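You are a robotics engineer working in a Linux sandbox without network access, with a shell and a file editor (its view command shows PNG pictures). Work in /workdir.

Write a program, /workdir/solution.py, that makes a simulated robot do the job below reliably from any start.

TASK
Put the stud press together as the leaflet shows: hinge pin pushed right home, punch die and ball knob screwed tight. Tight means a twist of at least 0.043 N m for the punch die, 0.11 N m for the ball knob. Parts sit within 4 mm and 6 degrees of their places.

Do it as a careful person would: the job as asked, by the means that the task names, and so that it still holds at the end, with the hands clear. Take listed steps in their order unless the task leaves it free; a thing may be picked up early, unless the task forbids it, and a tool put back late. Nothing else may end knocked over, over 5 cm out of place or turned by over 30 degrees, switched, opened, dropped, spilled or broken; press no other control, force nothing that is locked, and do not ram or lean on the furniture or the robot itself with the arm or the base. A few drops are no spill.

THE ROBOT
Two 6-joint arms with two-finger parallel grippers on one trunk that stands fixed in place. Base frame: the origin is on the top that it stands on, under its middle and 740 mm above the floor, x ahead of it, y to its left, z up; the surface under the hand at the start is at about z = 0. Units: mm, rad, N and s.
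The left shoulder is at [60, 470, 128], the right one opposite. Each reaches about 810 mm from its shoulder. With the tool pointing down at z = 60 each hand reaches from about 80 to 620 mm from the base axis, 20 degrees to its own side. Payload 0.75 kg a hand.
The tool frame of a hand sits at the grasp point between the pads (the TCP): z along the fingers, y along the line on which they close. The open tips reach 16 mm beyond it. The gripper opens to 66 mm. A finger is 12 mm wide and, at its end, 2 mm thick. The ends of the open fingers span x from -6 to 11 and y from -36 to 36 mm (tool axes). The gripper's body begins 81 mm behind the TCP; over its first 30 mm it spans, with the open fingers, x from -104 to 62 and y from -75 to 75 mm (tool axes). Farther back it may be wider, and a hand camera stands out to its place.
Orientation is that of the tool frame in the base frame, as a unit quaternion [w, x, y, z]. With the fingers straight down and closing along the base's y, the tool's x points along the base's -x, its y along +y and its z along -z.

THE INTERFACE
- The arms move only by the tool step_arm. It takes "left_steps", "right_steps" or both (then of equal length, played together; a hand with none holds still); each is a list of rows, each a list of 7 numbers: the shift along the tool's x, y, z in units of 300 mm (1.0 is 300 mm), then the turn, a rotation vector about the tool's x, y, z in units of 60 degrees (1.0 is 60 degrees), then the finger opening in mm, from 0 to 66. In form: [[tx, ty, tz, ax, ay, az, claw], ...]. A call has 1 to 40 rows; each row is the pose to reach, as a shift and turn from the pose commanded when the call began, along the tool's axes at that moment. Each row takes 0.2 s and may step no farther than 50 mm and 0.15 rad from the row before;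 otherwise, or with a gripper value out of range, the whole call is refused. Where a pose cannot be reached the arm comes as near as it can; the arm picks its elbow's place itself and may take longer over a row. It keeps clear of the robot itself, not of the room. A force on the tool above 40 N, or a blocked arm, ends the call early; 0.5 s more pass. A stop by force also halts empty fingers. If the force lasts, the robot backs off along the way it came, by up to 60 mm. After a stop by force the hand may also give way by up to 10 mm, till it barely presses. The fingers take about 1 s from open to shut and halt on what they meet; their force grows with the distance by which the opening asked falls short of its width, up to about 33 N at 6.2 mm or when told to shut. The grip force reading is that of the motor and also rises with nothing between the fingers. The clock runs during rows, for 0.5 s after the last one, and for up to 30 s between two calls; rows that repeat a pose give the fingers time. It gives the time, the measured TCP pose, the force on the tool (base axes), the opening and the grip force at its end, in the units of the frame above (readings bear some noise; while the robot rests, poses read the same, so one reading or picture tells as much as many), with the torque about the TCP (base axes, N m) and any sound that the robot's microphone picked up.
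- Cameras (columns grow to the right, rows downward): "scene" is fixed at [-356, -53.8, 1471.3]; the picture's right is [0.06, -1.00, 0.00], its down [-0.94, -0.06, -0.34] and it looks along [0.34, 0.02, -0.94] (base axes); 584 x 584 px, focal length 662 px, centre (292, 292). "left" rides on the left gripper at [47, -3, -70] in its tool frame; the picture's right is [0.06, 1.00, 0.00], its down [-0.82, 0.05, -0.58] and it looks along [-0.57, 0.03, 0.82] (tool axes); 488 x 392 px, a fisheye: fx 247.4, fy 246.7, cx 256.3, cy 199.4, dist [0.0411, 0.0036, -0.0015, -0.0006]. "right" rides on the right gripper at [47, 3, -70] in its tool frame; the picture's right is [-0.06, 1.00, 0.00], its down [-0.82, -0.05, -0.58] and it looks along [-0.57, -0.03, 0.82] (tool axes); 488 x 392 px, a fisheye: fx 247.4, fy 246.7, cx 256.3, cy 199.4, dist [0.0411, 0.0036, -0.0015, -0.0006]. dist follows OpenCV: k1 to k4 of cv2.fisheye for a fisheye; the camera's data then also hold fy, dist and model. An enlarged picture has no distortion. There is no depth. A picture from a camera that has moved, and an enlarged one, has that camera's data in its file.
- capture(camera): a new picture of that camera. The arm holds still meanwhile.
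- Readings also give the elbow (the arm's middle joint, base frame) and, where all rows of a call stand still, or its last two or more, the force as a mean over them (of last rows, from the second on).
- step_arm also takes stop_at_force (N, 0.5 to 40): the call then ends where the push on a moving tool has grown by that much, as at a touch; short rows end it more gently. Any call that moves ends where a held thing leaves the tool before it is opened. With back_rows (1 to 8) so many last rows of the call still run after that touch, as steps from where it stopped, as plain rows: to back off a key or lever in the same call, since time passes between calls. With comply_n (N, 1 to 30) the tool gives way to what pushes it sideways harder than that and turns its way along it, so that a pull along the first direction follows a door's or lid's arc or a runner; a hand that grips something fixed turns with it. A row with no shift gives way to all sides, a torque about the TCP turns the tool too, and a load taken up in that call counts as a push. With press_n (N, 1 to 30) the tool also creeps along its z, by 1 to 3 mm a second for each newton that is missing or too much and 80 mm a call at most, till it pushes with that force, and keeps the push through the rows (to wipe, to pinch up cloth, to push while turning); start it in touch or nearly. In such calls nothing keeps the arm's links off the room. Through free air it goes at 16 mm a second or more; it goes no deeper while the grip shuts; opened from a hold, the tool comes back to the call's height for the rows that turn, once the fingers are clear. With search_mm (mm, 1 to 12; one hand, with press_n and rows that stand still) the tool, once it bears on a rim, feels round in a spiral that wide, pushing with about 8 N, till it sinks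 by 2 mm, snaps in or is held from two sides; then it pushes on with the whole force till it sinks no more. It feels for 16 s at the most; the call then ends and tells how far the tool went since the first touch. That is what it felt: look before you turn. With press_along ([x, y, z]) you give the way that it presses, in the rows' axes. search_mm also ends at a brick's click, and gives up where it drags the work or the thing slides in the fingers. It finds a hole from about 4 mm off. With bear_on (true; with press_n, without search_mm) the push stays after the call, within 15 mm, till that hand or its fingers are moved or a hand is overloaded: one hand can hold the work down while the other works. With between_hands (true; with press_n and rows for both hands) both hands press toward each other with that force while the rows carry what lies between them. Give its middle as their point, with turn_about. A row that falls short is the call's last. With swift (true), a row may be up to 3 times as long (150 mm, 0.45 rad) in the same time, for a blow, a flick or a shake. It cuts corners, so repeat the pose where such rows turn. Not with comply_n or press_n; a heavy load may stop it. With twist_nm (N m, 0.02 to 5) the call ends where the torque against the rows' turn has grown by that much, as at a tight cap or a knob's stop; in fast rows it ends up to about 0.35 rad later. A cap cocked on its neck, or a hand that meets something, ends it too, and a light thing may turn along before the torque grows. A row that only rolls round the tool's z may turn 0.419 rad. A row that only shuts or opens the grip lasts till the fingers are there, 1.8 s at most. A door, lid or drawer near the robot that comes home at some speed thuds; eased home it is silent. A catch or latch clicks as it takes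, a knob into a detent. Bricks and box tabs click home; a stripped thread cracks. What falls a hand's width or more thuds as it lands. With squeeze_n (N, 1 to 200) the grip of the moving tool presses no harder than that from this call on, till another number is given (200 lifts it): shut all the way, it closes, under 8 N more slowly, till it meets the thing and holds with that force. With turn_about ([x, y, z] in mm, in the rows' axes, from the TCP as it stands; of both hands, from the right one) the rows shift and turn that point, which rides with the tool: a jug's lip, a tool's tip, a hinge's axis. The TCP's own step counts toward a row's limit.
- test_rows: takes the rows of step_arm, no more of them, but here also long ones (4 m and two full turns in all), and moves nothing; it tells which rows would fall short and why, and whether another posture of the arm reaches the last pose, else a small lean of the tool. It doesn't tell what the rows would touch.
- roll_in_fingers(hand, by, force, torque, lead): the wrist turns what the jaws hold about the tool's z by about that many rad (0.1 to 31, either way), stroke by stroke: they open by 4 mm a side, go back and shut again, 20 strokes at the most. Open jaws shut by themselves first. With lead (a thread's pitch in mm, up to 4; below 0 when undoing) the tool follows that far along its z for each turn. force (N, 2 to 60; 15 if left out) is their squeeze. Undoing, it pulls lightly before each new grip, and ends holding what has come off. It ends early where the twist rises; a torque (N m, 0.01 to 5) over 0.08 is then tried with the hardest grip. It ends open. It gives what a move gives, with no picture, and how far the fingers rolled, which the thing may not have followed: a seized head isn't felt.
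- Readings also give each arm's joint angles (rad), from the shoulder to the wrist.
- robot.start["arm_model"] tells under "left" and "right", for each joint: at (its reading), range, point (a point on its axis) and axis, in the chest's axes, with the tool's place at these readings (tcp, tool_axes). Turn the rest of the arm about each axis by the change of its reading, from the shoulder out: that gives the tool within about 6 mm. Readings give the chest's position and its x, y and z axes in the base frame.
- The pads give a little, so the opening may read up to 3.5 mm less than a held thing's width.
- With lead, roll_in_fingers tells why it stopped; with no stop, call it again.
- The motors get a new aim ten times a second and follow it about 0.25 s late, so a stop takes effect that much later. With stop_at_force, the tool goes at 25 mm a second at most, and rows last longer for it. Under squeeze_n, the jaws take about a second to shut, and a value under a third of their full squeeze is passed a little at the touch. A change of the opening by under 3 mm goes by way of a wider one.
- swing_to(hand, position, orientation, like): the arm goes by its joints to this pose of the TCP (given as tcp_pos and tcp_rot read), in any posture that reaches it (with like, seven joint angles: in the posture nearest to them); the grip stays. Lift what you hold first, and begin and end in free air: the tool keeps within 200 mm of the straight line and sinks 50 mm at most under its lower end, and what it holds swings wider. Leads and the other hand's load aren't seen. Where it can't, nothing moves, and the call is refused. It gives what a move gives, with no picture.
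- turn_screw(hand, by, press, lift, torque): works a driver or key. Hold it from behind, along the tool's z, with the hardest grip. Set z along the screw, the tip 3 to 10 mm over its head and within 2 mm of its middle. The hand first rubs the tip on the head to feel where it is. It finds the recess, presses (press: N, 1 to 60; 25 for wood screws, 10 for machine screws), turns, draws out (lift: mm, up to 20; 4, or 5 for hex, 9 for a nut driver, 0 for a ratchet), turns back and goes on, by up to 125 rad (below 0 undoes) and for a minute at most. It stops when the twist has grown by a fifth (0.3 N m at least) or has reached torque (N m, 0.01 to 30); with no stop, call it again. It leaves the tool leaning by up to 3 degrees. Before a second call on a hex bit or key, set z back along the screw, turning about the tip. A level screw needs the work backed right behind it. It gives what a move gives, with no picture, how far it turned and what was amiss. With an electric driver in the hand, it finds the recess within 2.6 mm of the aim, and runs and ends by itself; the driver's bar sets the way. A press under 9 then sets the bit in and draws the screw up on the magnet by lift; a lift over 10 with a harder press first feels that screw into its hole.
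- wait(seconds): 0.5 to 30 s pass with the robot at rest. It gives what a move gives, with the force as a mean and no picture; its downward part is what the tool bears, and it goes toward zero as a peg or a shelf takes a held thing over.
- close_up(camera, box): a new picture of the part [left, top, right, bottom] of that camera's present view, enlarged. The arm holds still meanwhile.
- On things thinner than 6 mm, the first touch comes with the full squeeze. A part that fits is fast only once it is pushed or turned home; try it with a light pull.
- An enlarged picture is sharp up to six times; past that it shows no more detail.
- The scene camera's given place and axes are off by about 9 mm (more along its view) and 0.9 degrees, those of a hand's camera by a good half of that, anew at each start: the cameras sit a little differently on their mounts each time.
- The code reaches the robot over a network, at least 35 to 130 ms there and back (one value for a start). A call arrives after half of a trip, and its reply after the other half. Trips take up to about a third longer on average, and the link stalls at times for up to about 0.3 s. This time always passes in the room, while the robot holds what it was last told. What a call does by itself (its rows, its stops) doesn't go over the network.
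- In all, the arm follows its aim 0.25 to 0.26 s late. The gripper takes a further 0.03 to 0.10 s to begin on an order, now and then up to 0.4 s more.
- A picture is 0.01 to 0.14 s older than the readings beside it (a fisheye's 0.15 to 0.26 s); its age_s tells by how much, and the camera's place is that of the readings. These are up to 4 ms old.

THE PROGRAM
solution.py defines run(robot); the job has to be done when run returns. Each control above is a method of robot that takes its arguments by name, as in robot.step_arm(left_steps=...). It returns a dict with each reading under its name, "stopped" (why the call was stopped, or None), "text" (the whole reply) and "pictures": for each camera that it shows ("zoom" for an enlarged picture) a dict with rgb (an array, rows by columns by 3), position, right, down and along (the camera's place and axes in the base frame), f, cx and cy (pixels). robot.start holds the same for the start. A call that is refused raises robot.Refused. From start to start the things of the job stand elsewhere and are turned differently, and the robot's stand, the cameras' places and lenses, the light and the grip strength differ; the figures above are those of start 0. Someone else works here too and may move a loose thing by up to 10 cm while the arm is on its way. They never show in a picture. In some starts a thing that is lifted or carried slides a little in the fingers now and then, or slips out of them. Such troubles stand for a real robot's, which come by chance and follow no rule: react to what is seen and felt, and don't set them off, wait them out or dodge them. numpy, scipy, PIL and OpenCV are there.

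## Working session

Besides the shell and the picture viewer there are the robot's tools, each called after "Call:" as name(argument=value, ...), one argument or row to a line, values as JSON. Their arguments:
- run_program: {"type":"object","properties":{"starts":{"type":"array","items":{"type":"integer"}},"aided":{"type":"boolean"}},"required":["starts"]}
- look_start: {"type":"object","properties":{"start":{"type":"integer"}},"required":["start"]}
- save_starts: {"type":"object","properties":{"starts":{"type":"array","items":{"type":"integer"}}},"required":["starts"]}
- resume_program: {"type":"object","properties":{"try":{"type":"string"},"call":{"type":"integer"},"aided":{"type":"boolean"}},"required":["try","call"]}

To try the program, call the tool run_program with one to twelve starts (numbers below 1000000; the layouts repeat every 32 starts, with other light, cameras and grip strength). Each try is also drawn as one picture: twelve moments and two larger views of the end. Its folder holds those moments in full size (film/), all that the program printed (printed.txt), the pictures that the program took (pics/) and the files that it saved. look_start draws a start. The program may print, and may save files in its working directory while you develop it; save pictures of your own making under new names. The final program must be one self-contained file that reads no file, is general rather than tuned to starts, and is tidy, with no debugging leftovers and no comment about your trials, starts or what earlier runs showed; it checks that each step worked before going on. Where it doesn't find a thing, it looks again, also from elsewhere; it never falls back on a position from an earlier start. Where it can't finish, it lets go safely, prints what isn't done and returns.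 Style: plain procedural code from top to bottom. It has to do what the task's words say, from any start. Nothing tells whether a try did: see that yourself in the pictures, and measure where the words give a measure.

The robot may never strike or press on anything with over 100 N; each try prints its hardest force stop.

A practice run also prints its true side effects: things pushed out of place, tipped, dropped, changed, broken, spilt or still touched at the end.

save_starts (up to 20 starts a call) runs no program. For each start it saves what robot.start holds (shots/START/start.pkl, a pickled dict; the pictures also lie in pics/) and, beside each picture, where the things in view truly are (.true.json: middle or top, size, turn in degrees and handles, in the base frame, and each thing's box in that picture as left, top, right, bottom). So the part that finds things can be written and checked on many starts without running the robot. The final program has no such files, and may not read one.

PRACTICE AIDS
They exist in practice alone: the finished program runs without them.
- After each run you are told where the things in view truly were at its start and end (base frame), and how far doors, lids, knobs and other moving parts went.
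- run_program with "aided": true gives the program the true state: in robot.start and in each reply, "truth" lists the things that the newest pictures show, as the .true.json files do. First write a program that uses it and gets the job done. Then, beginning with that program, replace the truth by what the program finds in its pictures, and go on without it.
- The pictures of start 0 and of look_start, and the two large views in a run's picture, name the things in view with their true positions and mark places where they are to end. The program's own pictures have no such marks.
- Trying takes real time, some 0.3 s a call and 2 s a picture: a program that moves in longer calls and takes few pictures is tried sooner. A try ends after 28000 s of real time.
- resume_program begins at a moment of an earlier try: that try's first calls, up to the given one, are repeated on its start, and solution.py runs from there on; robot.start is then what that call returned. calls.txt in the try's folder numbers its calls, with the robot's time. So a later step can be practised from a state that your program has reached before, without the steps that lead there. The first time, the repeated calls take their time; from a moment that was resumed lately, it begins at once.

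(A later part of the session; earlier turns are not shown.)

```bash
cd /workdir && cat src/l_steps.py
```

```text
# ---------------------------------------------------------------- putting the parts in

# Where a tip is tried, in turn, round the spot at which the hole seems to be.
DITHER = [(0, 0), (0, 0), (0.7, 0), (-0.7, 0), (0, 0.7), (0, -0.7), (1, 1), (-1, -1), (1, -1), (-1, 1)]


def tool_for(hand, place, gap=0.0):
    """The tool pose that has the held round part at its place, drawn back along its axis by the gap."""
    T = aimed(place[:3, 2], held_pose(hand)[:3, 0], place[:3, 3])
    return T @ shift(0, 0, gap) @ inv(arms[hand].grip)


def gap_left(hand):
    """How far the held part still has to go."""
    return off_place(arms[hand].held, held_pose(hand))[1]


def bring(hand, gap):
    """Carries the held part to a gap before its place, spun so that the hand has room for the rest of the way."""
    arm = arms[hand]
    tools, cost = rate_place(hand, arm.held, arm.grip, arm.width, (gap, *PARTS[arm.held].gaps))
    arm.way_out = tools[go_to_best(hand, tools[:, 0], cost), 0]


def hover(hand, place, gap, within=0.5):
    """Holds the round part a gap before its place, right on the axis."""
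    settle(hand, tool_for(hand, place, gap), within, 5, 1 - 0.7 * np.abs(place[:3, 2]), arms[hand].grip)


def post_watch(hand, mouth, elevations):
    """Puts the other hand's camera where it sees the held part go in at the mouth, across this hand's line of sight."""
    points = mouth + np.outer([2, 6, 12, 20], place_of(arms[hand].held)[:3, 2])
    go_and_see(other(hand), points, (130, 190), elevations, [arms[hand].held], [dict(hand=hand, q=arms[hand].q)], 80)


def line_up(hand, gap, sight, watchers=HANDS, anchor="frame"):
    """Holds the round part a gap before its place, as the cameras see it. Returns the place to aim at.

    `sight` is the ball to look at. While the ram is above the spring, it is aimed at the spring's middle.
    """
    arm = arms[hand]
    for _ in range(3):
        views, place = [zoom(side, *sight) for side in watchers], place_of(arm.held)
        cameras = gauge(hand, views, anchor)
        if arm.held == "ram" and gap > 85:
            place[:2, 3] = follow_spring(views, cameras)
        miss = offset(held_pose(hand), tool_for(hand, place, gap) @ arm.grip)
        hover(hand, place, gap)
        if norm(np.cross(miss[:3], place[:3, 2])) < 2.5 and norm(miss[3:]) < 0.04:
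            break
    return place


def follow_spring(views, cameras):
    """Where the spring's middle stands now."""
    doubt = np.diag([3, 3, 0.3, 0.003, 0.003, 0.01]) ** 2
    world["spring"], share = home_in("spring", views, [world["spring"]], grid(5, 0.8), doubt, cameras, 0.15)
    if share < 0.3 or off_place("spring", world["spring"])[0] > 7:
        forget("spring")
        raise Setback("the spring has left its place")
    return world["spring"][:2, 3]


def thread_in(hand, mouth, depth, sight, watchers=HANDS, anchor="frame"):
    """Gets the held part's tip into the hole that it meets at the gap `mouth`, trying until it goes in."""
    for x, y in DITHER:
        place = line_up(hand, mouth + 4, sight, watchers, anchor) @ shift(x, y, 0)
        if x or y:
            hover(hand, place, mouth + 4)
        slide(hand, tool_for(hand, place, mouth - depth), 2)
        if gap_left(hand) < mouth - 2.2:
            return
        slide(hand, moved(tool_pose(hand), *(mouth + 5 - gap_left(hand)) * place[:3, 2]), 2.5)
    raise Setback(f"the {arms[hand].held} does not go in")


def feed(hand, gaps):
    """Moves the held part on along its axis, and makes sure that it follows."""
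    for gap in gaps:
        slide(hand, tool_for(hand, place_of(arms[hand].held), gap), 2.5)
        if gap_left(hand) > gap + 5:
            raise Setback(f"the {arms[hand].held} sticks")


def confirm(name, short=2.5):
    """Looks whether a part that was let go sits at its place."""
    locate(name)
    if not in_place(name, short):
        raise Setback(f"the {name} does not sit right")


def screw_home(hand, squeeze, twist, lead, engaged=False):
    """Turns what is between the fingers clockwise, stroke by stroke, until it has met the twist again and again.

    The hand follows by `lead` mm a turn. With `engaged` it holds the thing already.
    """
    arm, axis, firm = arms[hand], tool_pose(hand), 0
    arm.held, arm.way_out = None, back(axis, 40)
    for stroke in range(16):
        roll(hand, -2.6 - arm.q[5], 0.25 if engaged else 0.4)
        if not engaged:
            settle(hand, aimed(axis[:3, 2], tool_pose(hand)[:3, 0], axis[:3, 3]), 1.0, 2)
            set_fingers(hand, 0, lean=True, squeeze_n=squeeze)
        if arm.gap < arm.wide - 24:
            raise Setback("there is nothing to turn between the fingers")
        start = arm.q[5]
        stopped = roll(hand, 5.2, 0.15, twist_nm=twist)["stopped"]
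        turned, met, engaged = arm.q[5] - start, -arm.torque @ axis[:3, 2] - WRIST_FRICTION, False
        open_up(hand)
        if stopped or (stroke >= 3 and met > twist):
            firm += 2 if turned < 0.9 else 1
        else:
            firm = max(firm - 1, 0)
        if firm >= 3:
            return
        axis = back(axis, -lead * turned / (2 * np.pi))
    raise Setback("the thread does not come tight")


def fit_cup():
    hand, mouth = fetch("cup"), apply(world["frame"], ANVIL_TOP * EZ)
    bring(hand, 24)
    post_watch(hand, mouth, (5, 35))
    thread_in(hand, 15, 6, (mouth + 8 * EZ, 38))
    feed(hand, (4, -0.5))
    let_go(hand)
    confirm("cup")


def fit_spring():
    hand, mouth = fetch("spring"), place_of("spring")[:3, 3]
    bring(hand, 18)
    post_watch(hand, mouth, (35, 55))
    line_up(hand, 6, (mouth + 12 * EZ, 40))
    slide(hand, tool_for(hand, place_of("spring"), -1.5), 2.5)
    let_go(hand)
    confirm("spring")


def fit_ram():
    hand, seat = fetch("ram"), place_of("spring")[:3, 3]
    bring(hand, 108)
    post_watch(hand, seat + 30 * EZ, (28, 48))
    thread_in(hand, 87.7, 4.5, (seat + 44 * EZ, 50))
    slide(hand, moved(tool_pose(hand), z=68 - gap_left(hand)), 2)
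    slide(hand, tool_for(hand, place_of("ram"), 64), 2)
    thread_in(hand, 57.7, 4.5, (seat + 20 * EZ, 50))
    feed(hand, (44, 30, 15, 0))
    let_go(hand)
    note_frame(world["frame"])
    confirm("ram")


def ram_lift(hand):
    """How far the ram stands above its place, as the hand over it sees it."""
    T = place_of("ram")
    view = zoom(hand, apply(T, (0, 0, 80)), 45)
    doubt = np.diag([0.5, 0.5, 4, 0.004, 0.004, 0.03]) ** 2
    seen, _ = home_in("ram", [view], [T], np.outer(np.arange(-2, 13, 0.8), EZ), doubt, [anchored(view, "frame")], 0.2)
    return seen[2, 3] - T[2, 3]


def fit_punch():
    """One hand holds the punch die up into the ram; the other turns the ram down onto it."""
    place, engaged = place_of("punch"), in_place("punch", 6)
    if engaged:
        hand = PARTS["punch"].hand
        take(hand, "punch", *stage("punch"))
    else:
        hand = fetch("punch")
        bring(hand, 16)
        post_watch(hand, place[:3, 3] - 8.5 * EZ, (5, 35))
        line_up(hand, 13, (place[:3, 3] - 14 * EZ, 38))
    turner = other(hand)
    tools = world["ram"] @ SPINS @ back(across(92, 0), 6)
    cost = rate_poses(turner, approach(tools), surroundings(turner, ["ram"]), 40, want=8, need=0.5)
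    tool, _ = last_look(turner, "ram", tools[np.argmin(cost + np.abs(rough_joints(turner, tools)[:, 5]))], 40)
    if not engaged:
        slide(hand, tool_for(hand, place, 4), 2)
        hover(hand, place, 4)
        for radius in (1.2, 2, 2.8, 3.6, None):
            if ram_lift(turner) < 2.5:
                break
            if radius is None:
                raise Setback("the punch does not go in")
            circle(hand, tool_for(hand, place, 4), EZ, radius)
    slide(hand, moved(tool_pose(hand), z=gap_left(hand) + 1), 2)
    arms[turner].wide, arms[turner].way_out = 40, back(tool, 45)
    reach_in(turner, moved(tool, z=2))
    arms[hand].held, arms[hand].way_out = None, back(tool_pose(hand), 40)
    world["punch"] = place
    screw_home(turner, 200, 0.06, 0)
    withdraw(turner)
    let_go(hand)
    confirm("punch", 1.5)


def watch_lever(side, elevations):
    """A picture from the left hand, from this side, of the held lever's eye and of the hinge."""
    hinge = apply(world["frame"], HINGE)
    if side is not None:
        points = apply(world["frame"], HINGE + [[0, 0, 15], [0, 0, 25], [20, 0, 25], [-14, 0, 8]])
        go_and_see("left", points, (140, 200), elevations, ["lever"], side=world["frame"][:3, :3] @ side)
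    return zoom("left", [hinge + 10 * EZ, apply(held_pose("right"), (85, 0, 0))], 30)


def slot_lever(hand, place):
    """Gets the held lever's eye down between the cheeks, dipping it by a turn of the wrist."""
    arm = arms[hand]
    bring(hand, 50)
    slide(hand, moved(place, z=28) @ inv(arm.grip), 8)
    settle(hand, moved(place, z=27) @ inv(arm.grip), 1.5, 3, pivot=arm.grip)
    gauge(hand, [watch_lever(EY, (5, 35)), watch_lever((-0.8, 0, 0.6), (20, 60))])
    for aside in (0, 0, 0.4, -0.4, 0, 0.8, -0.8, 0.2, -0.2, 1.2, -1.2):
        above = moved(place @ shift(0, 0, aside), z=27) @ inv(arm.grip)
        settle(hand, above, 0.3, 6, 0.15 + 0.85 * np.abs(place[:3, 2]), arm.grip)
        tool = tool_pose(hand)
        dip = -12.5 / np.cross(tool[:3, 2], (held_pose(hand) - tool)[:3, 3])[2]
        roll(hand, dip, 0.03)
        if held_pose(hand)[2, 3] < place[2, 3] + 18.5:
            slide(hand, moved(place, z=1) @ inv(arm.grip), 2, pivot=arm.grip)
            return
        roll(hand, -dip, 0.05)
        gauge(hand, [watch_lever(None, None)])
    raise Setback("the lever does not go between the cheeks")


def pin_push(hand, force, twist=0.0):
    """The posture in which the hand pushes the held pin on with this force, turned by so much about its axis."""
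    place = place_of("pin")
    tool = place @ turn(EZ, twist) @ inv(place) @ tool_for(hand, place, gap_left(hand) - 2)
    return pushing(hand, tool, -force * place[:3, 2], tool[:3, 3])


def press_on(hand):
    """Pushes the held pin on, lightly, for as long as it gives. The push stays on."""
    before = np.inf
    while before - gap_left(hand) > 1.5:
        before = gap_left(hand)
        drive(hand, np.linspace(arms[hand].goal, pin_push(hand, 3.5), 6)[1:], lean=True)


def run_pin_through(holder, pinner, place):
    for radius in (1.5, 1.5, 2.5, 2.5, 3.5, 4.5, None):
        press_on(pinner)
        if gap_left(pinner) < 12:
            break
        if radius is None:
            raise Setback("the pin does not go through the lever")
        circle(holder, place @ inv(arms[holder].grip), place[:3, 2], radius)


def fit_lever():
    """One hand holds the lever between the cheeks; the other runs the hinge pin through them."""
    locate("pin")
    pin_tool, pin_grasp = stage("pin")
    holder, pinner = fetch("lever"), PARTS["pin"].hand
    place, hinge = place_of("lever") @ turn(EZ, 2 * DEG), apply(world["frame"], HINGE)
    slot_lever(holder, place)
    take(pinner, "pin", pin_tool, pin_grasp)
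    lift(pinner)
    for side in (EY, None, None):
        gauge(holder, [watch_lever(side, (0, 25))])
        miss = norm((held_pose(holder) - place)[:3, 3] @ place[:3, :2])
        settle(holder, place @ inv(arms[holder].grip), 0.6, 5, pivot=arms[holder].grip)
        if miss < 1.5:
            break
    bring(pinner, 55)
    thread_in(pinner, 38.6, 9, (hinge + 28 * place_of("pin")[:3, 2], 48), [pinner])
    run_pin_through(holder, pinner, place)
    open_up(holder)
    withdraw(holder)
    press_on(pinner)
    let_go(pinner)
    confirm("lever")


def fit_pin():
    """Pushes the hinge pin right home with the shut fingertips."""
    hand, place = PARTS["pin"].hand, place_of("pin")
    for push in (8, 11, 14, None):
        if in_place("pin", 0.8):
            return
        if push is None or not in_place("pin", 26):
            raise Setback("the pin is not home")
        tools = (place @ shift(0, 0, 56.2) @ SPINS[:, None] @ across(0, [0, 15, -15]) @ shift(0, 0, -16)).reshape(-1, 4, 4)
        ways = np.stack([moved(tools, *gap * place[:3, 2]) for gap in (35, 0)], 1)
        cost = rate_poses(hand, ways, surroundings(hand, ["pin"]), 0, want=10, need=0)
        arms[hand].way_out, tool = ways[go_to_best(hand, ways[:, 0], cost, opening=0)]
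        near = moved(tool, *(off_place("pin", world["pin"])[1] + 6) * place[:3, 2])
        slide(hand, near, 6)
        settle(hand, near, 1.0, 3)
        slide(hand, moved(tool, *-push * place[:3, 2]), 2)
        withdraw(hand)
        world["pin"] = place
        locate("pin")


def show_hole(hand):
    """Shows the held knob to the other hand's camera and notes where its hole is. Tells how far that is off the tool's axis."""
    arm, watcher = arms[hand], other(hand)
    poses = aimed(unit((0.2, 1, 0.35)), -EZ, (300, -130, 340)) @ SPINS
    go_to_best(hand, poses, rate_poses(hand, poses[:, None], surroundings(hand), load=load_of(hand)))
    T = held_pose(hand)
    go_and_see(watcher, [T[:3, 3] + 16 * tool_pose(hand)[:3, 2]], (130, 170), (5, 40), ["knob"], side=tool_pose(hand)[:3, 2])
    view = zoom(watcher, T[:3, 3], 32)
    shifts = grid(10, 1, facing(camera_pose(view), T[:3, 3]))
    seen, _ = home_in("knob", [view], [T], shifts, np.diag([4, 4, 4, 0.002, 0.002, 0.002]) ** 2, slack=0.1)
    hole = find_hole(view, camera_pose(view), seen[:3, 3])
    hole = tool_pose(hand)[:3, 1] if hole is None else hole
    arm.grip = inv(tool_pose(hand)) @ aimed(-hole, T[:3, 0], T[:3, 3])
    return angle_between(hole, tool_pose(hand)[:3, 2])


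def fit_knob():
    hand, place = PARTS["knob"].hand, place_of("knob")
    if in_place("knob", 9):
        tool, _ = last_look(hand, "knob", choose_grasp("knob", world["knob"])[1], 46)
        arms[hand].wide, arms[hand].way_out = 46, back(tool, 45)
        reach_in(hand, tool)
        screw_home(hand, 16, 0.15, 1.25)
    else:
        fetch("knob")
        if show_hole(hand) > 9 * DEG:
            raise Setback("the knob's hole points aside")
        bring(hand, 40)
        tip = apply(place, (0, 0, -4))
        post_watch(hand, tip, (5, 35))
        thread_in(hand, 11.3, 8, (tip + 6 * place[:3, 2], 42), anchor="lever")
        arms[hand].wide, world["knob"] = 46, place
        set_fingers(hand, 0, lean=True, squeeze_n=16)
        screw_home(hand, 16, 0.15, 1.25, engaged=True)
    withdraw(hand)
    confirm("knob", 2)


# ---------------------------------------------------------------- the job

STEPS = {"cup": fit_cup, "spring": fit_spring, "ram": fit_ram, "punch": fit_punch, "lever": fit_lever, "pin": fit_pin,
         "knob": fit_knob}
SIDES = {"left": (["die tray", "cup", "spring", "ram", "punch", "pin"], (150, 230, 0)),
         "right": (["lever tray", "lever", "knob"], (130, -210, 0))}


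def look_round():
    """Finds the frame, learns the arms' errors from it, and finds all the other things."""
    if "leaflet" not in world:
        park("right")
        find_frame("left")
        for hand in HANDS:
            study_frame(hand, 6)
            park(hand)
        find_leaflet()
    for hand, (names, centre) in SIDES.items():
        names = [name for name in names if name not in world and (name not in mislaid or "tray" in name)]
        if names:
            seek(hand, names, np.array(centre))


def assemble():
    """Does whatever is left of the job."""
    look_round()
    if not mounted:
        set_frame()
    for name, step in STEPS.items():
        if name not in mounted:
            locate(name)
            if name in ("punch", "knob") or not in_place(name, 0.8 if name == "pin" else 2.5):
                step()
            mounted.append(name)
            note_frame(world["frame"])
    mounted.remove("pin")
    locate("pin")
    fit_pin()
    mounted.append("pin")


def run(robot):
    link.robot = robot
    take_readings(robot.start)
    for hand in HANDS:
        as_view(hand, robot.start["pictures"][hand])
    finish(robot)


def finish(robot):
    for attempt in range(16):
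        try:
            if attempt:
                clear_hands()
                if "leaflet" in world:
                    refind_frame("left", world["frame"])
            assemble()
            clear_hands()
            print("The stud press is put together.")
            return
        except (Setback, robot.Refused) as trouble:
            print("Setback:", trouble)
    try:
        clear_hands()
    except (Setback, robot.Refused) as trouble:
        print("Setback:", trouble)
    print("Not done:", ", ".join(name for name in STEPS if name not in mounted))
```

```bash
cd /workdir && cat src/i_hold.py src/k_fetch.py
```

```text
# ---------------------------------------------------------------- taking and holding

def grasps_at(poses, width, shorts, rooms=(14,), price=0.0):
    """Ways to take a part where it is so wide, from tool poses in its axes.

    The TCP stays one of the `shorts` before the pose, and the fingers open by one of the `rooms` more than
    the width. The first of each is the best.
    """
    return [SimpleNamespace(pose=back(T, short), width=width, opening=min(width + room, 66),
                            price=price + 5 * (short - shorts[0]) + 0.7 * (rooms[0] - room))
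            for T in poses for short in shorts for room in rooms]


def across(height, leans):
    """Tool poses at that height on a round part's axis. A lean above 0 has the camera on its upper side."""
    return shift(0, 0, height) @ turn(EY, np.pi + np.asarray(leans) * DEG)


LEVER_BEND = shift(95, 10, 0) @ turn(EZ, np.array([30, 210]) * DEG)
ENDWISE = np.array([turn(EZ, spin * DEG) @ aimed(EX, side * EY) @ shift(aside - PAD_X, 0, 0)
                    for side in (-1, 1) for spin in (0, 5) for aside in (-3, 3)])
ALL_ROUND, SIDE_ON = np.arange(-165, 181, 15), np.array([60, 75, 90, 105, 120, -60, -75, -90, -105, -120])

# For each part: the hand that puts it in, the gaps (mm along its way) at which that hand needs room,
# the grasps that suit its place, and others that serve to shift it first.
PARTS = {
    "cup": SimpleNamespace(hand="left", gaps=(0, 22), fitting=grasps_at(across(25.3, [-50, -55]), 22, (11,)),
                           shifting=grasps_at(across(22, ALL_ROUND), 22, (8, 10))),
    "spring": SimpleNamespace(hand="left", gaps=(0, 15),
                              fitting=grasps_at(across(23, [-30, -45, 30, 45]), 22, (9,))
                              + grasps_at(across(19, [-60, -75, 60, 75]), 22, (8,), price=4),
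                              shifting=grasps_at(across(15, ALL_ROUND), 22, (7, 9))),
    "ram": SimpleNamespace(hand="left", gaps=(0, 45, 95),
                           fitting=grasps_at(across(91.7, [-30, -45, 30, 45]), 27, (9,), (17,))
                           + grasps_at(across(91.7, [-60, 60]), 27, (8,), (17,), 4),
                           shifting=grasps_at(across(91.7, [0, -30, 30, -45, 45, -60, 60]), 27, (8,))
                           + grasps_at(across(58, SIDE_ON), 16, (7, 9)) + grasps_at(across(14, [135, -135]), 16, (8,), price=8)),
    "punch": SimpleNamespace(hand="left", gaps=(0, 14), fitting=grasps_at(across(18, [100, 105, 110]), 15, (9, 10.5, 12)),
                             shifting=grasps_at(across(16, ALL_ROUND), 15, (10, 11.5), (14, 9))),
    "lever": SimpleNamespace(hand="right", gaps=(0, 28), fitting=grasps_at(LEVER_BEND @ turn(EX, np.pi), 20, (5, 8, 12), (16,)),
                             shifting=grasps_at([*LEVER_BEND, *LEVER_BEND @ turn(EX, np.pi)], 20, (5, 8, 12), (16,))),
    "pin": SimpleNamespace(hand="left", gaps=(8, 45),
                           fitting=grasps_at(across(48, [75, 82, 90, 97, 105, 112]), 15.7, (6, 8, 9.5, 11), (13, 8)),
                           shifting=grasps_at(across(47, SIDE_ON), 15.7, (7, 9.5, 11), (13, 8))
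                           + grasps_at(moved(ENDWISE, z=47.4), 17.6, (19,), (12,), 18)),
    "knob": SimpleNamespace(hand="right", gaps=(0, 30), fitting=grasps_at(across(0, [0]), 32, (3,), (18, 11)),
                            shifting=grasps_at(across(0, ALL_ROUND), 32, (3,), (18,))),
}


def spins_of(name):
    """The turns about its own axis that leave a part as it is."""
    return np.eye(4)[None] if name == "lever" else SPINS


def drawn_back(name, gaps):
    """The shifts, in a part's axes, back along the way by which it goes to its place."""
    return shift(0, gaps, 0) if name == "lever" else shift(0, 0, gaps)


def approach(tools):
    """Each tool pose with the poses that lead up to it."""
    return np.stack([tools, back(tools, 20), back(tools, 45)], 1)


def rate_grasp(hand, name, T, grasp, skip=()):
    """The cost of taking a part at T in this way, and the best tool pose for it."""
    tools = T @ spins_of(name) @ grasp.pose
    cost = rate_poses(hand, approach(tools), obstacles([name, *skip]), grasp.opening, want=8, need=0.5)
    return cost.min() + grasp.price, tools[cost.argmin()]


def rate_place(hand, name, grip, width, gaps):
    """For each spin of a part held so: the tool poses at those gaps from its place, and their cost."""
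    tools = place_of(name) @ spins_of(name)[:, None] @ drawn_back(name, np.array(gaps)) @ inv(grip)
    inside = {"ram": "spring", "punch": "ram", "knob": "lever"}.get(name)
    return tools, rate_poses(hand, tools, surroundings(hand, [name, inside]), width + 8, want=9, need=-2)


def choose_grasp(name, T):
    """The best way to take a part at T so that it can be put in its place: cost, tool pose and grasp."""
    part, best = PARTS[name], (np.inf, None, None)
    for grasp in sorted(part.fitting, key=lambda grasp: grasp.price):
        cost, tool = rate_grasp(part.hand, name, T, grasp) if grasp.price < best[0] else (np.inf, None)
        if cost < best[0]:
            cost += rate_place(part.hand, name, inv(grasp.pose), grasp.width, part.gaps)[1].min()
        if cost < best[0]:
            best = cost, tool, grasp
    return best


def reach_in(hand, tool):
    """Brings the open fingers from just before a tool pose to it."""
    slide(hand, back(tool, 8), 10)
    settle(hand, back(tool, 8), 1.2, 3)
    slide(hand, tool, 4)
    settle(hand, tool, 1.0, 3)


def last_look(hand, name, tool, opening):
    """Stops just before a tool pose at a part, and corrects it by where the hand's own camera sees the part."""
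    model, T = MODELS[name], world[name]
    travel(hand, back(tool, 45), opening=opening)
    settle(hand, back(tool, 45), 2.5, 2)
    view = zoom(hand, apply(T, model["middle"]), model["radius"] + 12)
    shifts = grid(7, 1, facing(camera_pose(view), T[:3, 3]))
    seen, share = home_in(name, [view], [T], shifts, np.diag([2.5, 2.5, 1.2, 0.004, 0.004, 0.03]) ** 2, slack=0.3)
    if share < 0.45:
        raise Setback(f"the {name} is not where it was")
    return seen @ inv(T) @ tool, seen


def take(hand, name, tool, grasp):
    """Closes the fingers on a part at this tool pose."""
    arm = arms[hand]
    tool, world[name] = last_look(hand, name, tool, grasp.opening)
    arm.way_out, arm.wide = back(tool, 45), grasp.opening
    reach_in(hand, tool)
    miss = offset(np.eye(4), inv(tool_pose(hand)) @ tool)
    drive(hand, [], 0, rest=1, squeeze_n=20 if name == "punch" else 200)
    if not -6 < arm.gap - grasp.width < 2.5:
        raise Setback(f"the fingers missed the {name}")
    arm.origin = world.pop(name)
    arm.grip = nudge(np.eye(4), miss * (1, 0, 1, 0, 1, 0)) @ inv(tool) @ arm.origin
    arm.held, arm.width, arm.way_out = name, arm.gap, None


def held_pose(hand):
    return tool_pose(hand) @ arms[hand].grip


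def open_up(hand):
    """Takes the strain off the arm and opens the fingers."""
    arm = arms[hand]
    slide(hand, tool_pose(hand), 5, lean=True)
    if arm.held:
        world[arm.held], arm.held = held_pose(hand), None
    arm.way_out = back(tool_pose(hand), 40)
    set_fingers(hand, arm.wide)


def withdraw(hand):
    """Goes back to where the hand was last in free air."""
    arm = arms[hand]
    way_out, arm.way_out = arm.way_out, None
    if way_out is not None:
        slide(hand, way_out, 4 if arm.held else 8)


def let_go(hand):
    open_up(hand)
    withdraw(hand)


def anchored(view, name):
    """The camera's pose as the edges of a known thing in the view tell it."""
    camera, T = camera_pose(view), world[name]
    aim = apply(camera, pixel_rays(view, np.array(view["rgb"].shape[1::-1]) / 2))
    doubt, span = np.diag([2.0] * 3 + [0.003] * 3) ** 2, 8 if name == "lever" else 4
    seen, share = home_in(name, [view], [T], grid(span, 0.8, facing(camera, aim)), doubt, slack=0.01)
    return T @ inv(seen) @ camera if share > 0.3 else camera


def gauge(hand, views, anchor="frame"):
    """Measures in the views where the held part is, against a thing that stands fast. Returns the cameras' poses."""
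    arm, tool = arms[hand], tool_pose(hand)
    cameras = [anchored(view, anchor) for view in views]
    axes = carry(tool[:3, :3] @ (arm.grip[:3, 3] - 6 * EZ)) @ np.kron(np.eye(2), tool[:3, :3])
    swivel = {"knob": 0.002, "spring": 0.012}.get(arm.held, 0.1)
    doubt = axes @ np.diag([2.5, 1.5, 2.5, 0.002, swivel, 0.004]) ** 2 @ axes.T
    pivot, fits = tool @ shift(0, 0, 8), []
    for span, turns in ((4, (0, -4, 4)), (14, (0, -4, 4, -8, 8, -13, 13, -20, 20))):
        guesses = pivot @ turn(EY, np.array(turns) * DEG) @ inv(pivot) @ tool @ arm.grip
        shifts = grid(span, 1.3, tool @ SIDEWAYS, (-1.3, 0, 1.3))
        fits.append(home_in(arm.held, views, guesses, shifts, doubt * (span / 4) ** 2, cameras, slack=0.15))
        if fits[0][1] > 0.75:
            break
    T, share = fits[-1] if fits[-1][1] > fits[0][1] + 0.1 else fits[0]
    if share < 0.35:
        raise Setback(f"the {arm.held} cannot be made out in the fingers")
    arm.grip = inv(tool) @ T
    return cameras


# ---------------------------------------------------------------- fetching the parts

def off_place(name, T):
    """How far a part at T is from its place: sideways, along its way there, and in tilt."""
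    T = inv(place_of(name)) @ T
    if name == "lever":
        return norm(T[[0, 2], 3]), T[1, 3], norm(rotvec(T))
    return norm(T[:2, 3]), T[2, 3], np.arccos(np.clip(T[2, 2], -1, 1))


def in_place(name, short=2.5):
    """Tells whether a part was last seen at its place, or at most so far short of it."""
    aside, gap, tilt = off_place(name, world[name]) if name in world else (np.inf,) * 3
    return aside < (4 if name == "spring" else 2.5) and -3 < gap < short and tilt < 5 * DEG


def inspect(name, T):
    """Looks closely for a part at its place or on its way in near T. Notes its pose, and tells whether it was there."""
    place, hand = place_of(name), PARTS[name].hand
    park(other(hand))
    views = two_views(hand, name, place, 25, {"spring": (35, 55), "punch": (5, 30)}.get(name, (15, 60)))
    cameras = [anchored(view, "lever" if name == "knob" else "frame") for view in views]
    doubt = np.diag([2.5] * 3 + [0.002 if name == "knob" else 0.03] * 3) ** 2
    gap = np.clip(off_place(name, T)[1], 0, 40)
    fits = [home_in(name, views, [place @ drawn_back(name, start)], grid(4, 1.3, place, range(-3, 4)), doubt, cameras, 0.15)
            for start in np.arange(0, gap + 4, 6)]
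    T, share = max(fits, key=lambda fit: fit[1])
    if share > min(SURE[name], 0.5):
        world[name] = T
    return share > min(SURE[name], 0.5)


def locate(name):
    """Makes sure where a part is, and searches for it if it has gone."""
    T = world[name] if name in world else mislaid[name]
    aside, gap, _ = off_place(name, T)
    if aside < 20 and -15 < gap < max(PARTS[name].gaps) + 15 and inspect(name, T):
        return
    resting_there = distance_to(obstacles([name], False), apply(T, MODELS[name]["edges"][:, :3]), 10).min() < 7
    if not (resting_there and any(look_closely(name, T) for _ in range(2))):
        forget(name)
        seek(nearer_hand(T[:3, 3]), [name], T[:3, 3] * (1, 1, 0), anyhow=True)


def free_spots(name, hand, avoid):
    """Spots on the table with room round them, within reach of this hand and of the part's own."""
    spots = np.stack(np.meshgrid(np.arange(0, 400, 15), np.arange(-400, 400, 15), 10.0), -1).reshape(-1, 3)
    room = distance_to(obstacles([name, "table"]), spots, 200)
    if len(avoid):
        room = np.minimum(room, norm(spots[:, None] - avoid[::7]).min(1))
    room -= min(MODELS[name]["radius"], 90)
    cost = 30 * ramp(room, 70, 0) ** 2
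    for side in (hand, PARTS[name].hand):
        far = norm(spots[:, :2] - SHOULDER[side][:2])
        cost += 30 * ramp(far, 420, 680) ** 2 + 20 * ramp(far, 290, 150)
    chosen = []
    for i in np.argsort(cost):
        if room[i] > 15 and len(chosen) < 4 and all(norm(spots[i] - spots[k]) > 70 for k in chosen):
            chosen.append(i)
    return spots[chosen] * (1, 1, 0), cost[chosen]


def stations(name, hand, avoid=()):
    """Poses in which a part can be put down, and how hard it is to take it from each for its place."""
    yaws = turn(EZ, np.arange(0, 360, 45) * DEG)
    if name == "knob":
        rests = [(np.eye(4), 0)] + [(T @ turn(EY, tilt * DEG), tilt) for tilt in (20, 45, 90) for T in yaws[::2]]
        rests = [(moved(T, z=16), price) for T, price in rests]
    elif name in ("lever", "pin"):
        rests = [(T @ rest, 0) for rest in RESTS[name][0][:1] + FALLEN[name][:1] for T in yaws]
    else:
        rests = [(T @ FALLEN[name][0], 10) for T in yaws] + [(RESTS[name][0][0], 0)] * (name != "cup")
    found = [(moved(T, *spot_), price + 0.3 * cost) for spot_, cost in zip(*free_spots(name, hand, avoid)) for T, price in rests]
    if name == "punch" and "ram" in mounted:
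        found.append((world["ram"] @ shift(0, 0, 95.8) @ RESTS[name][0][0], -5))
    part = PARTS[name]
    usual = [grasp for grasp in part.fitting if grasp.opening == part.fitting[0].opening][::-2][:4]
    taking = [min(rate_grasp(part.hand, name, T, grasp)[0] for grasp in usual) for T, _ in found]
    return np.array([T for T, _ in found]), np.array([price for _, price in found]) + np.minimum(taking, 90)


def rate_stations(hand, name, grip, opening, places, prices):
    """The tool poses that put a part, held so, down at one of the stations, and the cost of each."""
    best, solids = np.argsort(prices)[:14], surroundings(hand, [name, other(hand)])
    for rise in (0, 3.5, 7):
        tools = moved(places[best, None] @ spins_of(name) @ inv(grip), z=rise).reshape(-1, 4, 4)
        ways = np.stack([tools, moved(tools, z=25), back(tools, 40)], 1)
        cost = rate_poses(hand, ways, solids, opening, want=8, need=-1.5)
        if np.isfinite(cost).any():
            break
    return tools, cost + 5 * rise + np.repeat(prices[best], len(spins_of(name)))


def put_down(hand, places, prices):
    """Sets the held part down at the best of the stations."""
    arm = arms[hand]
    tools, cost = rate_stations(hand, arm.held, arm.grip, arm.wide, places, prices)
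    tool = tools[go_to_best(hand, moved(tools, z=25), cost)]
    arm.way_out = moved(tool, z=25)
    slide(hand, moved(tool, z=8), 6)
    settle(hand, moved(tool, z=8), 1.2, 3)
    if tool[2, 3] > 150:
        gauge(hand, [zoom(hand, held_pose(hand)[:3, 3] - 20 * EZ, 45)])
        tool = moved(tool_pose(hand), *(places[np.argmax(places[:, 2, 3])] - held_pose(hand))[:3, 3])
        settle(hand, moved(tool, z=5), 1.0, 3)
    slide(hand, moved(tool, z=-1.5), 2)
    let_go(hand)


def lift(hand):
    """Lifts the held part clear; a pin that sticks in the frame is drawn out along its axis."""
    sticks = arms[hand].held == "pin" and off_place("pin", held_pose(hand))[0] < 5
    slide(hand, moved(tool_pose(hand), *32 * (place_of("pin")[:3, 2] if sticks else EZ)), 5)


def restage(name, avoid=np.zeros((0, 3)), make_room=True):
    """Shifts a part to where it is easier to take, out of the way of the points to avoid; or first its neighbour."""
    T, plans = world[name], []
    for hand in HANDS:
        picks = [(*rate_grasp(hand, name, T, grasp), grasp) for grasp in PARTS[name].shifting]
        picks = sorted([pick for pick in picks if np.isfinite(pick[0])], key=lambda pick: pick[0])[:12]
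        if picks:
            places, prices = stations(name, hand, avoid)
            for cost, tool, grasp in picks:
                cost += rate_stations(hand, name, inv(grasp.pose), grasp.opening, places, prices)[1].min()
                plans.append((cost + link.dice.uniform(0, 3), hand, tool, grasp, places, prices))
    cost, hand, tool, grasp, places, prices = min(plans, key=lambda plan_: plan_[0], default=[np.inf] * 6)
    if np.isfinite(cost):
        park(other(hand))
        take(hand, name, tool, grasp)
        lift(hand)
        put_down(hand, places, prices)
        return locate(name)
    apart, neighbour = min([(norm((world[near] - T)[:2, 3]), near) for near in LOOSE
                            if near in world and near not in mounted + [name]], default=(np.inf, None))
    if apart > 160 or not make_room:
        raise Setback(f"there is no way to take the {name}")
    locate(neighbour)
    restage(neighbour, np.vstack([avoid, T[:3, 3] * (1, 1, 0) + grid(90, 6)]), False)


def stage(name):
    """Sees to it that a part, just located, lies where it can be taken for its place. Returns tool pose and grasp."""
    for limit in (42, 55, np.inf, np.inf):
        cost, tool, grasp = choose_grasp(name, world[name])
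        if cost < limit:
            return tool, grasp
        restage(name)
    raise Setback(f"the {name} could not be laid ready")


def fetch(name):
    """Takes up a part that has just been located, so that it can be put in its place. Tells in which hand."""
    hand = PARTS[name].hand
    tool, grasp = stage(name)
    park(other(hand))
    take(hand, name, tool, grasp)
    lift(hand)
    return hand


def clear_hands():
    """Backs both hands out of the work, puts down what they hold and parks them."""
    for hand, arm in arms.items():
        if not arm.held:
            set_fingers(hand, max(arm.opening, getattr(arm, "wide", 0)))
        withdraw(hand)
    for hand in sorted(HANDS, key=lambda side: bool(arms[side].held)):
        if arms[hand].held:
            places, prices = stations(arms[hand].held, hand)
            origin = arms[hand].origin
            if off_place(arms[hand].held, origin)[0] > 25:
                places, prices = np.array([origin, *places]), np.append(prices.min(initial=50) - 1, prices)
            put_down(hand, places, prices)
        park(hand)
```

```bash
cd /workdir && cat src/h_search.py
```

```text
# ---------------------------------------------------------------- finding things

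CELL = 2.4
PLAN_X, PLAN_Y = np.arange(-140, 480, CELL), np.arange(-450, 480, CELL)
SWEEP_ABOVE, SWEEP_WIDTH = 19.0, 0.48

# The share of its outline that two close views must show for a thing to count as seen.
SURE = {"cup": 0.55, "spring": 0.42, "ram": 0.55, "punch": 0.42, "lever": 0.62, "pin": 0.52, "knob": 0.6,
        "die tray": 0.55, "lever tray": 0.55}


def sight_worth(sight):
    """How much a view is worth for a spot on the table, by its steepness and nearness."""
    return ramp(unit(sight)[..., 2], 0.5, 0.8) * ramp(norm(sight), 560, 300)


def sweep(hand, views, centre):
    """Looks down on the part of the table round the centre that the views show least."""
    spots = np.stack(np.meshgrid(PLAN_X[15:-45:6], PLAN_Y[15:-10:6], 12), -1).reshape(-1, 3)
    solids = ROOM[2:] + [solid for name, T in world.items() for solid in placed(MODELS[name]["solids"], T)]
    spots = spots[distance_to(solids, spots, 10) > 1]
    need = 0.06 + 0.94 * ramp(norm(spots[:, :2] - centre[:2]), 290, 120)
    for view in views:
        camera = camera_pose(view)
        shown = in_picture(view, project(view, apply(inv(camera), spots)), 15)
        shown &= ray_depth(screens(view), camera[:3, 3], spots) > 1
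        need *= 1 - 0.75 * shown * sight_worth(camera[:3, 3] - spots)
    targets = spots[link.dice.choice(len(spots), 400, p=need ** 2 / np.sum(need ** 2))]
    poses, cost = viewpoints(hand, targets, (260, 320), (58, 88), 400, SWEEP_ABOVE)
    poses, cost = poses[np.argsort(cost)[:60]], np.sort(cost)[:60]
    axes, gain = poses @ CAMERA @ turn(EX, SWEEP_ABOVE * DEG), []
    for axis in axes:
        X = apply(inv(axis), spots)
        shown = (np.abs(X[:, :2]).max(1) < SWEEP_WIDTH * X[:, 2]) & (ray_depth(solids, axis[:3, 3], spots) > 1)
        gain.append(np.sum(need ** 2 * shown * sight_worth(axis[:3, 3] - spots)))
    best = go_to_best(hand, poses, cost - 25 * np.array(gain) / max(gain, default=1), opening=66, rest=2)
    views.append(zoom(hand, apply(axes[best], 300 * EZ), 300 * SWEEP_WIDTH))


def unexplained(view, name):
    """A coarse picture of how far the view is free, and a mask without the edges of known things."""
    rows, columns = view["rgb"].shape[:2]
    uv = np.stack(np.meshgrid(np.arange(0, columns, 4), np.arange(0, rows, 4)), -1)
    camera, solids = camera_pose(view), screens(view, [name])
    eye = camera[:3, 3]
    depth = ray_depth(solids, eye, apply(camera, pixel_rays(view, uv).reshape(-1, 3))).reshape(uv.shape[:2])
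    heed = np.ones((rows, columns), np.float32)
    for known, T in world.items():
        if known != name:
            points, along, _ = contour(MODELS[known], apply(inv(T), eye))
            shown = ray_depth(solids, eye, apply(T, points)) > 0.98
            strokes = points[shown, None] + np.array([[-2.5], [2.5]]) * along[shown, None]
            strokes = project(view, apply(inv(camera) @ T, strokes))
            cv2.polylines(heed, np.int32(strokes[np.abs(strokes).max((1, 2)) < 999].round()), False, 0, 4)
    return np.minimum(depth, 3000).astype(np.float32), heed


def plan(views, masks, height, colours):
    """What the views agree on at this height: twelve layers of level edges, and one for each colour."""
    points = np.stack(np.meshgrid(PLAN_X, PLAN_Y, height), -1).reshape(len(PLAN_Y), -1, 3)
    total = np.zeros((12 + len(colours), *points.shape[:2]), np.float32)
    weights = np.full(points.shape[:2], 0.3, np.float32)
    for view, (depth, heed) in zip(views, masks):
        camera = camera_pose(view)
        uv, sight = project(view, apply(inv(camera), points)), camera[:3, 3] - points
        weight = sight_worth(sight) * in_picture(view, uv) * (sample(depth, uv / 4) > norm(sight) - 8)
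        rows, columns = np.nonzero(weight)
        if len(rows):
            rows, columns = slice(rows.min(), rows.max() + 1), slice(columns.min(), columns.max() + 1)
            uv, weight = uv[rows, columns], weight[rows, columns]
            uv = cv2.warpAffine(uv, 2 * np.eye(2, 3), (2 * uv.shape[1], 2 * len(uv)), borderMode=cv2.BORDER_REPLICATE)
            rgb = sample(cv2.blur(view["rgb"], (3, 3)), uv)
            total[:12, rows, columns] += edge_layers(rgb, 2, sample(heed, uv))[:, ::2, ::2] * weight
            for layer, (colour, _) in zip(total[12:], colours):
                layer[rows, columns] += colour(rgb[::2, ::2]) * weight
            weights[rows, columns] += weight
    return np.pad(total / weights, ((0, 0), (100, 100), (100, 100)))


def ground_heights(skip):
    """The height of the known things over each cell of the plan."""
    cells = np.stack(np.meshgrid(PLAN_X, PLAN_Y, 0), -1).reshape(-1, 3)
    depth = ray_depth(obstacles(skip, False), 1e6 * EZ, cells)
    return np.float32(1e6 * (1 - depth)).reshape(len(PLAN_Y), -1)


def plan_search(name, views, rests, heights, count):
    """The likeliest poses of a thing, with their scores: one of its `rests`, on ground of one of the heights."""
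    model, masks, plans = MODELS[name], [unexplained(view, name) for view in views], {}
    colours = model.get("colours", [])
    ground, reach = ground_heights([name]), 2 * round(0.6 * model["radius"] / CELL) + 1
    lowest, highest = cv2.erode(ground, np.ones((3, 3))), cv2.dilate(ground, np.ones((reach, reach)))

    def lookup(point, layer):
        height = 4 + 6 * round((point[2] - 4) / 6)
        if height not in plans:
            plans[height] = plan(views, masks, height, colours)
        row, column = 100 + round(point[1] / CELL), 100 + round(point[0] / CELL)
        return plans[height][layer, row:row + len(PLAN_Y), column:column + len(PLAN_X)]

    best, which = np.zeros(ground.shape), np.zeros(ground.shape, int)
    poses = [(moved(T, z=height), height) for height in heights for T in rests]
    for index, (T, height) in enumerate(poses):
        points, along, out = contour(model, apply(inv(T), 1e5 * EZ))
        zone = np.searchsorted([top for _, top in colours], points[:, 2])
        points, along, out = apply(T, points), along @ T[:3, :3].T, out @ T[:3, :3].T
        keep = np.flatnonzero((np.abs(along[:, 2]) < 0.9) & (points[:, 2] < 110 + height))
        keep = keep[np.argsort(azimuth(points[keep] - points[keep].mean(0)))][::len(keep) // 60 + 1]
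        sectors = [np.mean([lookup(points[i], layer_of(out[i])) for i in part], 0) for part in np.array_split(keep, 6)]
        score = np.mean(np.sqrt(np.maximum(sectors, 0)), 0) ** 2
        for k in set(zone[keep]) if colours else ():
            score *= 0.1 + 0.9 * np.mean([lookup(points[i] - 3 * out[i], 12 + k) for i in keep[zone[keep] == k][::3]], 0)
        score *= (lowest < height + 3) & (highest > height - 3)
        which[score > best] = index
        best = np.maximum(best, score)
    peaks = np.argwhere(best >= cv2.dilate(best, np.ones((7, 7))))
    peaks = peaks[np.argsort(-best[tuple(peaks.T)])[:count]]
    return [(best[j, i], moved(poses[which[j, i]][0], PLAN_X[i], PLAN_Y[j])) for j, i in peaks]


def outline_match(view, camera, solids, model, T, shifts, mm):
    """For T moved by each shift: the sum of the edges within so many mm of its outline, and their count."""
    eye, back = camera[:3, 3], inv(camera)
    scale = min(1.0, round(2 / (mm * pixels_per_mm(view, camera, apply(T, model["middle"]))), 1) or 0.1)
    if scale not in view.setdefault("layers", {}):
        small = cv2.resize(view["rgb"], None, fx=scale, fy=scale, interpolation=cv2.INTER_AREA)
        view["layers"][scale] = edge_layers(small, 2)
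    layers = view["layers"][scale]
    points, along, _ = contour(model, apply(inv(T), eye))
    every = len(points) // 120 + 1
    points, along = apply(T, points[::every]), along[::every] @ T[:3, :3].T
    uv = project(view, apply(back, points))
    keep = in_picture(view, uv) & (ray_depth(solids, eye, points) > 0.98)
    layer = (layer_of(project(view, apply(back, points + along)) - uv)[keep] + 6) % 12
    uv = project(view, apply(back, (points[keep] + shifts[:, None]).reshape(-1, 3))).reshape(len(shifts), -1, 2)
    at = np.clip((uv + 0.5) * scale, 0, np.array(layers.shape[:0:-1]) - 1).astype(int)
    return np.sum(layers[layer, at[..., 1], at[..., 0]], 1), keep.sum()


def home_in(name, views, guesses, shifts, doubt, cameras=None, slack=1.0):
    """Fits a thing in the views, from the best of all guesses and shifts. Returns its pose and the share found."""
    model, cameras = MODELS[name], cameras or [camera_pose(view) for view in views]
    solids, starts = [screens(view, [name]) for view in views], []
    for T in guesses:
        sums, counts = zip(*(outline_match(*seen, model, T, shifts, 1.6) for seen in zip(views, cameras, solids)))
        scores = np.sum(sums, 0) / (sum(counts) + 20) * (1 - 0.01 * norm(shifts))
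        starts.append((scores.max(), moved(T, *shifts[scores.argmax()])))
    fits = [fit_edges(views, cameras, solids, model, T, doubt, (2.5, 1.8, 1.2, 0.8, 0.6), slack, guesses[0])
            for _, T in sorted(starts, key=lambda start: -start[0])[:3]]
    T, _, share = max(fits, key=lambda fit: fit[2])
    return T, share


def resting(name, tilt, height, step=360):
    """Poses of a thing tilted about its y with its middle over the origin, turned in steps of so many degrees."""
    T = turn(EY, tilt * DEG) @ shift(*-MODELS[name]["middle"])
    return list(shift(0, 0, height) @ turn(EZ, np.arange(0, 360, step) * DEG) @ T)


# How each thing rests where it was laid out, on ground of which heights.
RESTS = {"die tray": (list(turn(EZ, np.arange(0, 360, 4) * DEG)), [0]),
         "lever tray": (list(turn(EZ, np.arange(0, 360, 4) * DEG)), [0]),
         "cup": ([shift(0, 0, -15)], [46]), "spring": ([np.eye(4)], [46]), "ram": ([np.eye(4)], [0, 6]),
         "punch": (resting("punch", 180, 15.5), [0, 6]), "lever": (resting("lever", 0, 5, 3), [18]),
         "pin": (resting("pin", 87, 7, 12), [0, 6, 10]), "knob": ([shift(0, 0, 15)], [0, 6])}

# How a part may come to lie when it has fallen, and on what.
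FALLEN = {"cup": resting("cup", 90, 11, 15) + resting("cup", 180, 14.4), "spring": resting("spring", 90, 11.1, 15)[:12],
          "ram": resting("ram", 86.4, 11, 6) + resting("ram", 180, 47.9), "punch": resting("punch", 90, 7.6, 15),
          "lever": resting("lever", 180, 5, 3), "pin": [], "knob": []}
GROUNDS = [0, 6, 11, 16, 46]


def uneven(name, T):
    """Tells whether a thing at T may be tilted by what it lies on."""
    return abs(T[2, 2]) < 0.7 if name != "lever" else abs(T[2, 3] - 23) > 3 or T[2, 2] < 0.999


def rest_doubt(name, T):
    """How far a thing that was seen roughly may be from where it seemed to be."""
    return np.diag([4, 4, 3, 0.15, 0.15, 0.12] if uneven(name, T) else [4, 4, 1.2, 0.004, 0.004, 0.12]) ** 2


def near_poses(name, T):
    """T and the same turned a little about the thing's middle."""
    middle, large = pose(p=apply(T, MODELS[name]["middle"])), MODELS[name]["radius"] > 80
    yaws = np.array([0, -1, 1]) * (2 if large else 6) if large or uneven(name, T) else (0,)
    tilts = np.array([0, -1, 1]) * (5 if large else 12) if uneven(name, T) else (0,)
    level = T[:3, 1] if large else unit(np.cross(EZ, T[:3, 2]))
    return [middle @ turn(EZ, yaw * DEG) @ turn(level, tilt * DEG) @ inv(middle) @ T for yaw in yaws for tilt in tilts]


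def showing(views, name, T, count, least=0.0):
    """The views that show the most of a thing at T, and more than the `least` share of it."""
    rim, worth = apply(T, MODELS[name]["edges"][::len(MODELS[name]["edges"]) // 40 + 1, :3]), []
    for view in views:
        camera = camera_pose(view)
        shown = in_picture(view, project(view, apply(inv(camera), rim)))
        shown &= ray_depth(screens(view, [name]), camera[:3, 3], rim) > 0.98
        worth.append((shown.mean() > least) * shown.mean() * np.sqrt(pixels_per_mm(view, camera, rim.mean(0))))
    return [views[i] for i in np.argsort(worth)[::-1][:count] if worth[i] > 0.3 * max(worth)]


def spot(name, views, anyhow):
    """Where the views show a thing, at its usual rest or `anyhow`: the candidates with their scores, the best first."""
    rests, heights = RESTS[name]
    if anyhow and name in FALLEN:
        rests, heights = rests + FALLEN[name], sorted({*heights, *GROUNDS} - {10})
    found = []
    for score, T in plan_search(name, views, rests, heights, 1 if "tray" in name else 5):
        best = showing(views, name, T, 4)
        if score > 0.04 and best:
            T, share = home_in(name, best, near_poses(name, T), grid(4, 1.3), rest_doubt(name, T))
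            found.append((score * share ** 2, score, share, T))
    return sorted(found, key=lambda item: -item[0])


def go_and_see(hand, points, distances, elevations, skip=(), earlier=(), apart=45, side=None):
    """Takes the camera to where it sees the points best: so many degrees away from the earlier views, or from a side."""
    middle = np.mean(points, 0)
    poses, cost = viewpoints(hand, middle, distances, elevations, 500 if side is None else 1500, 14)
    eyes, solids = (poses @ CAMERA)[:, :3, 3], surroundings(hand, ["table", *skip])
    for view in earlier:
        along = np.abs(unit(eyes - middle) @ unit(camera_pose(view)[:3, 3] - middle))
        cost += 30 * ramp(np.arccos(along), apart * DEG, 0)
    if side is not None:
        cost += 25 * np.arccos(unit(eyes - middle) @ unit(side))
    order = np.argsort(cost)[:80]
    hidden = np.array([np.mean(ray_depth(solids, eyes[i], points) < 0.99) for i in order])
    go_to_best(hand, poses[order], cost[order] + 40 * hidden, rest=2)


def two_views(hand, name, T, margin, elevations):
    """Enlarged pictures, from two sides, of a thing at T."""
    model, views = MODELS[name], []
    rim = apply(T, model["edges"][::len(model["edges"]) // 40 + 1, :3])
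    middle, radius = apply(T, model["middle"]), model["radius"] + margin
    bare = distance_to(obstacles([name], False), rim, 10) > 2
    rim = rim[bare] if bare.any() else rim
    near = max(165, 1.9 * radius)
    for _ in range(2):
        go_and_see(hand, rim, (near, near + 45), elevations, [name], views)
        views.append(zoom(hand, middle, radius))
    return views


def look_closely(name, T):
    """Looks at a loose thing from two sides and notes its pose. Tells whether it was there, near T."""
    own = name in PARTS and norm((T[:3, 3] - SHOULDER[PARTS[name].hand])[:2]) < 590
    hand = PARTS[name].hand if own else nearer_hand(T[:3, 3])
    park(other(hand))
    views = two_views(hand, name, T, 18, (35, 88))
    shifts = grid(8, 1.6, levels=(-4, -2, 0, 2, 4)) if name in PARTS else grid(20, 1.6)
    T, share = home_in(name, views, near_poses(name, T), shifts, rest_doubt(name, T))
    if share > SURE[name]:
        world[name] = with_hole(views, T) if name == "knob" else T
    return share > SURE[name]


def still_there(name, views):
    """Tells whether the views leave no doubt that a known thing is where it was."""
    T = world[name]
    best = showing(views, name, T, 3, 0.7)
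    return not best or home_in(name, best, [T], grid(4, 1.3), rest_doubt(name, T))[1] > 0.4


def seek(hand, names, centre, anyhow=False):
    """Looks over the table round the centre until it has found the things.

    With `anyhow`, they may have fallen, and what else is loose there may have moved too.
    """
    views, tried, names = [], [], list(names)
    for count in range(18):
        hand = other(hand) if count in (7, 11, 15) else hand
        park(other(hand))
        sweep(hand, views, centre)
        if anyhow and count in (2, 6):
            gone = [name for name in RESTS if name in world and name not in mounted + names and not still_there(name, views)]
            names = [name for name in gone if "tray" in name] + names
            for name in gone:
                forget(name)
        for name in [name for name in names if name not in world and count >= 2]:
            for _, score, share, T in spot(name, views, anyhow or count >= 7)[:2]:
                middle = apply(T, MODELS[name]["middle"])
                if share > 0.6 and score > 0.15 and ("tray" in name or not (anyhow or count >= 7)):
                    world[name] = T
                    centre = middle if "tray" in name and not anyhow else centre
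                elif name in PARTS and share > (0.42 if count >= 4 else 0.55 if anyhow else 1):
                    if sum(n == name and norm(middle - p) < 12 for n, p in tried) < 1 + count // 9:
                        tried.append((name, middle))
                        with suppress(Setback):
                            look_closely(name, T)
                if name in world:
                    break
            if name not in world and "tray" in name:
                break
        if all(name in world for name in names):
            return park_both()
    raise Setback("not found: " + ", ".join(name for name in names if name not in world))


def find_hole(view, camera, centre):
    """The direction in which the knob's hole opens, or None where the view does not show it."""
    height = np.linspace(-1, 1, 4000)
    ways = heading(2.39996 * np.arange(4000)) * np.sqrt(1 - height ** 2)[:, None] + np.outer(height, EZ)
    eye, points = camera[:3, 3], centre + 15.8 * ways
    uv = project(view, apply(inv(camera), points))
    shown = (np.sum(unit(eye - points) * ways, 1) > 0.3) & in_picture(view, uv)
    shown &= ray_depth(screens(view, ["knob"]), eye, points) > 1
    ways, colours = ways[shown], sample(view["rgb"], uv[shown])
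    level, apart = colours[:, 0], np.arccos(np.clip(ways @ ways.T, -1, 1)) / DEG
    inside, ring = apart < 13, (apart > 20) & (apart < 27)
    around = np.sort(np.where(ring & (red(colours) > 0.5), level, 1e-3), 1)[:, -36:][:, :1].ravel()
    contrast = 1 - inside @ level / inside.sum(1) / around
    if len(ways) < 100 or contrast.max() < 0.45:
        return None
    best = contrast.argmax()
    return unit((apart[best] < 24) * ramp(level / around[best], 0.9, 0.7) @ ways)


def with_hole(views, T):
    """The knob's pose T, turned as the views show its hole. A hole that they do not show is underneath."""
    holes = [find_hole(view, camera_pose(view), T[:3, 3]) for view in views]
    holes = [hole for hole in holes if hole is not None] or [-T[:3, 2] if T[2, 2] > 0.3 else -EZ]
    return aimed(-np.sum(holes, 0), (0.3, 0.5, 0.7), T[:3, 3])
```

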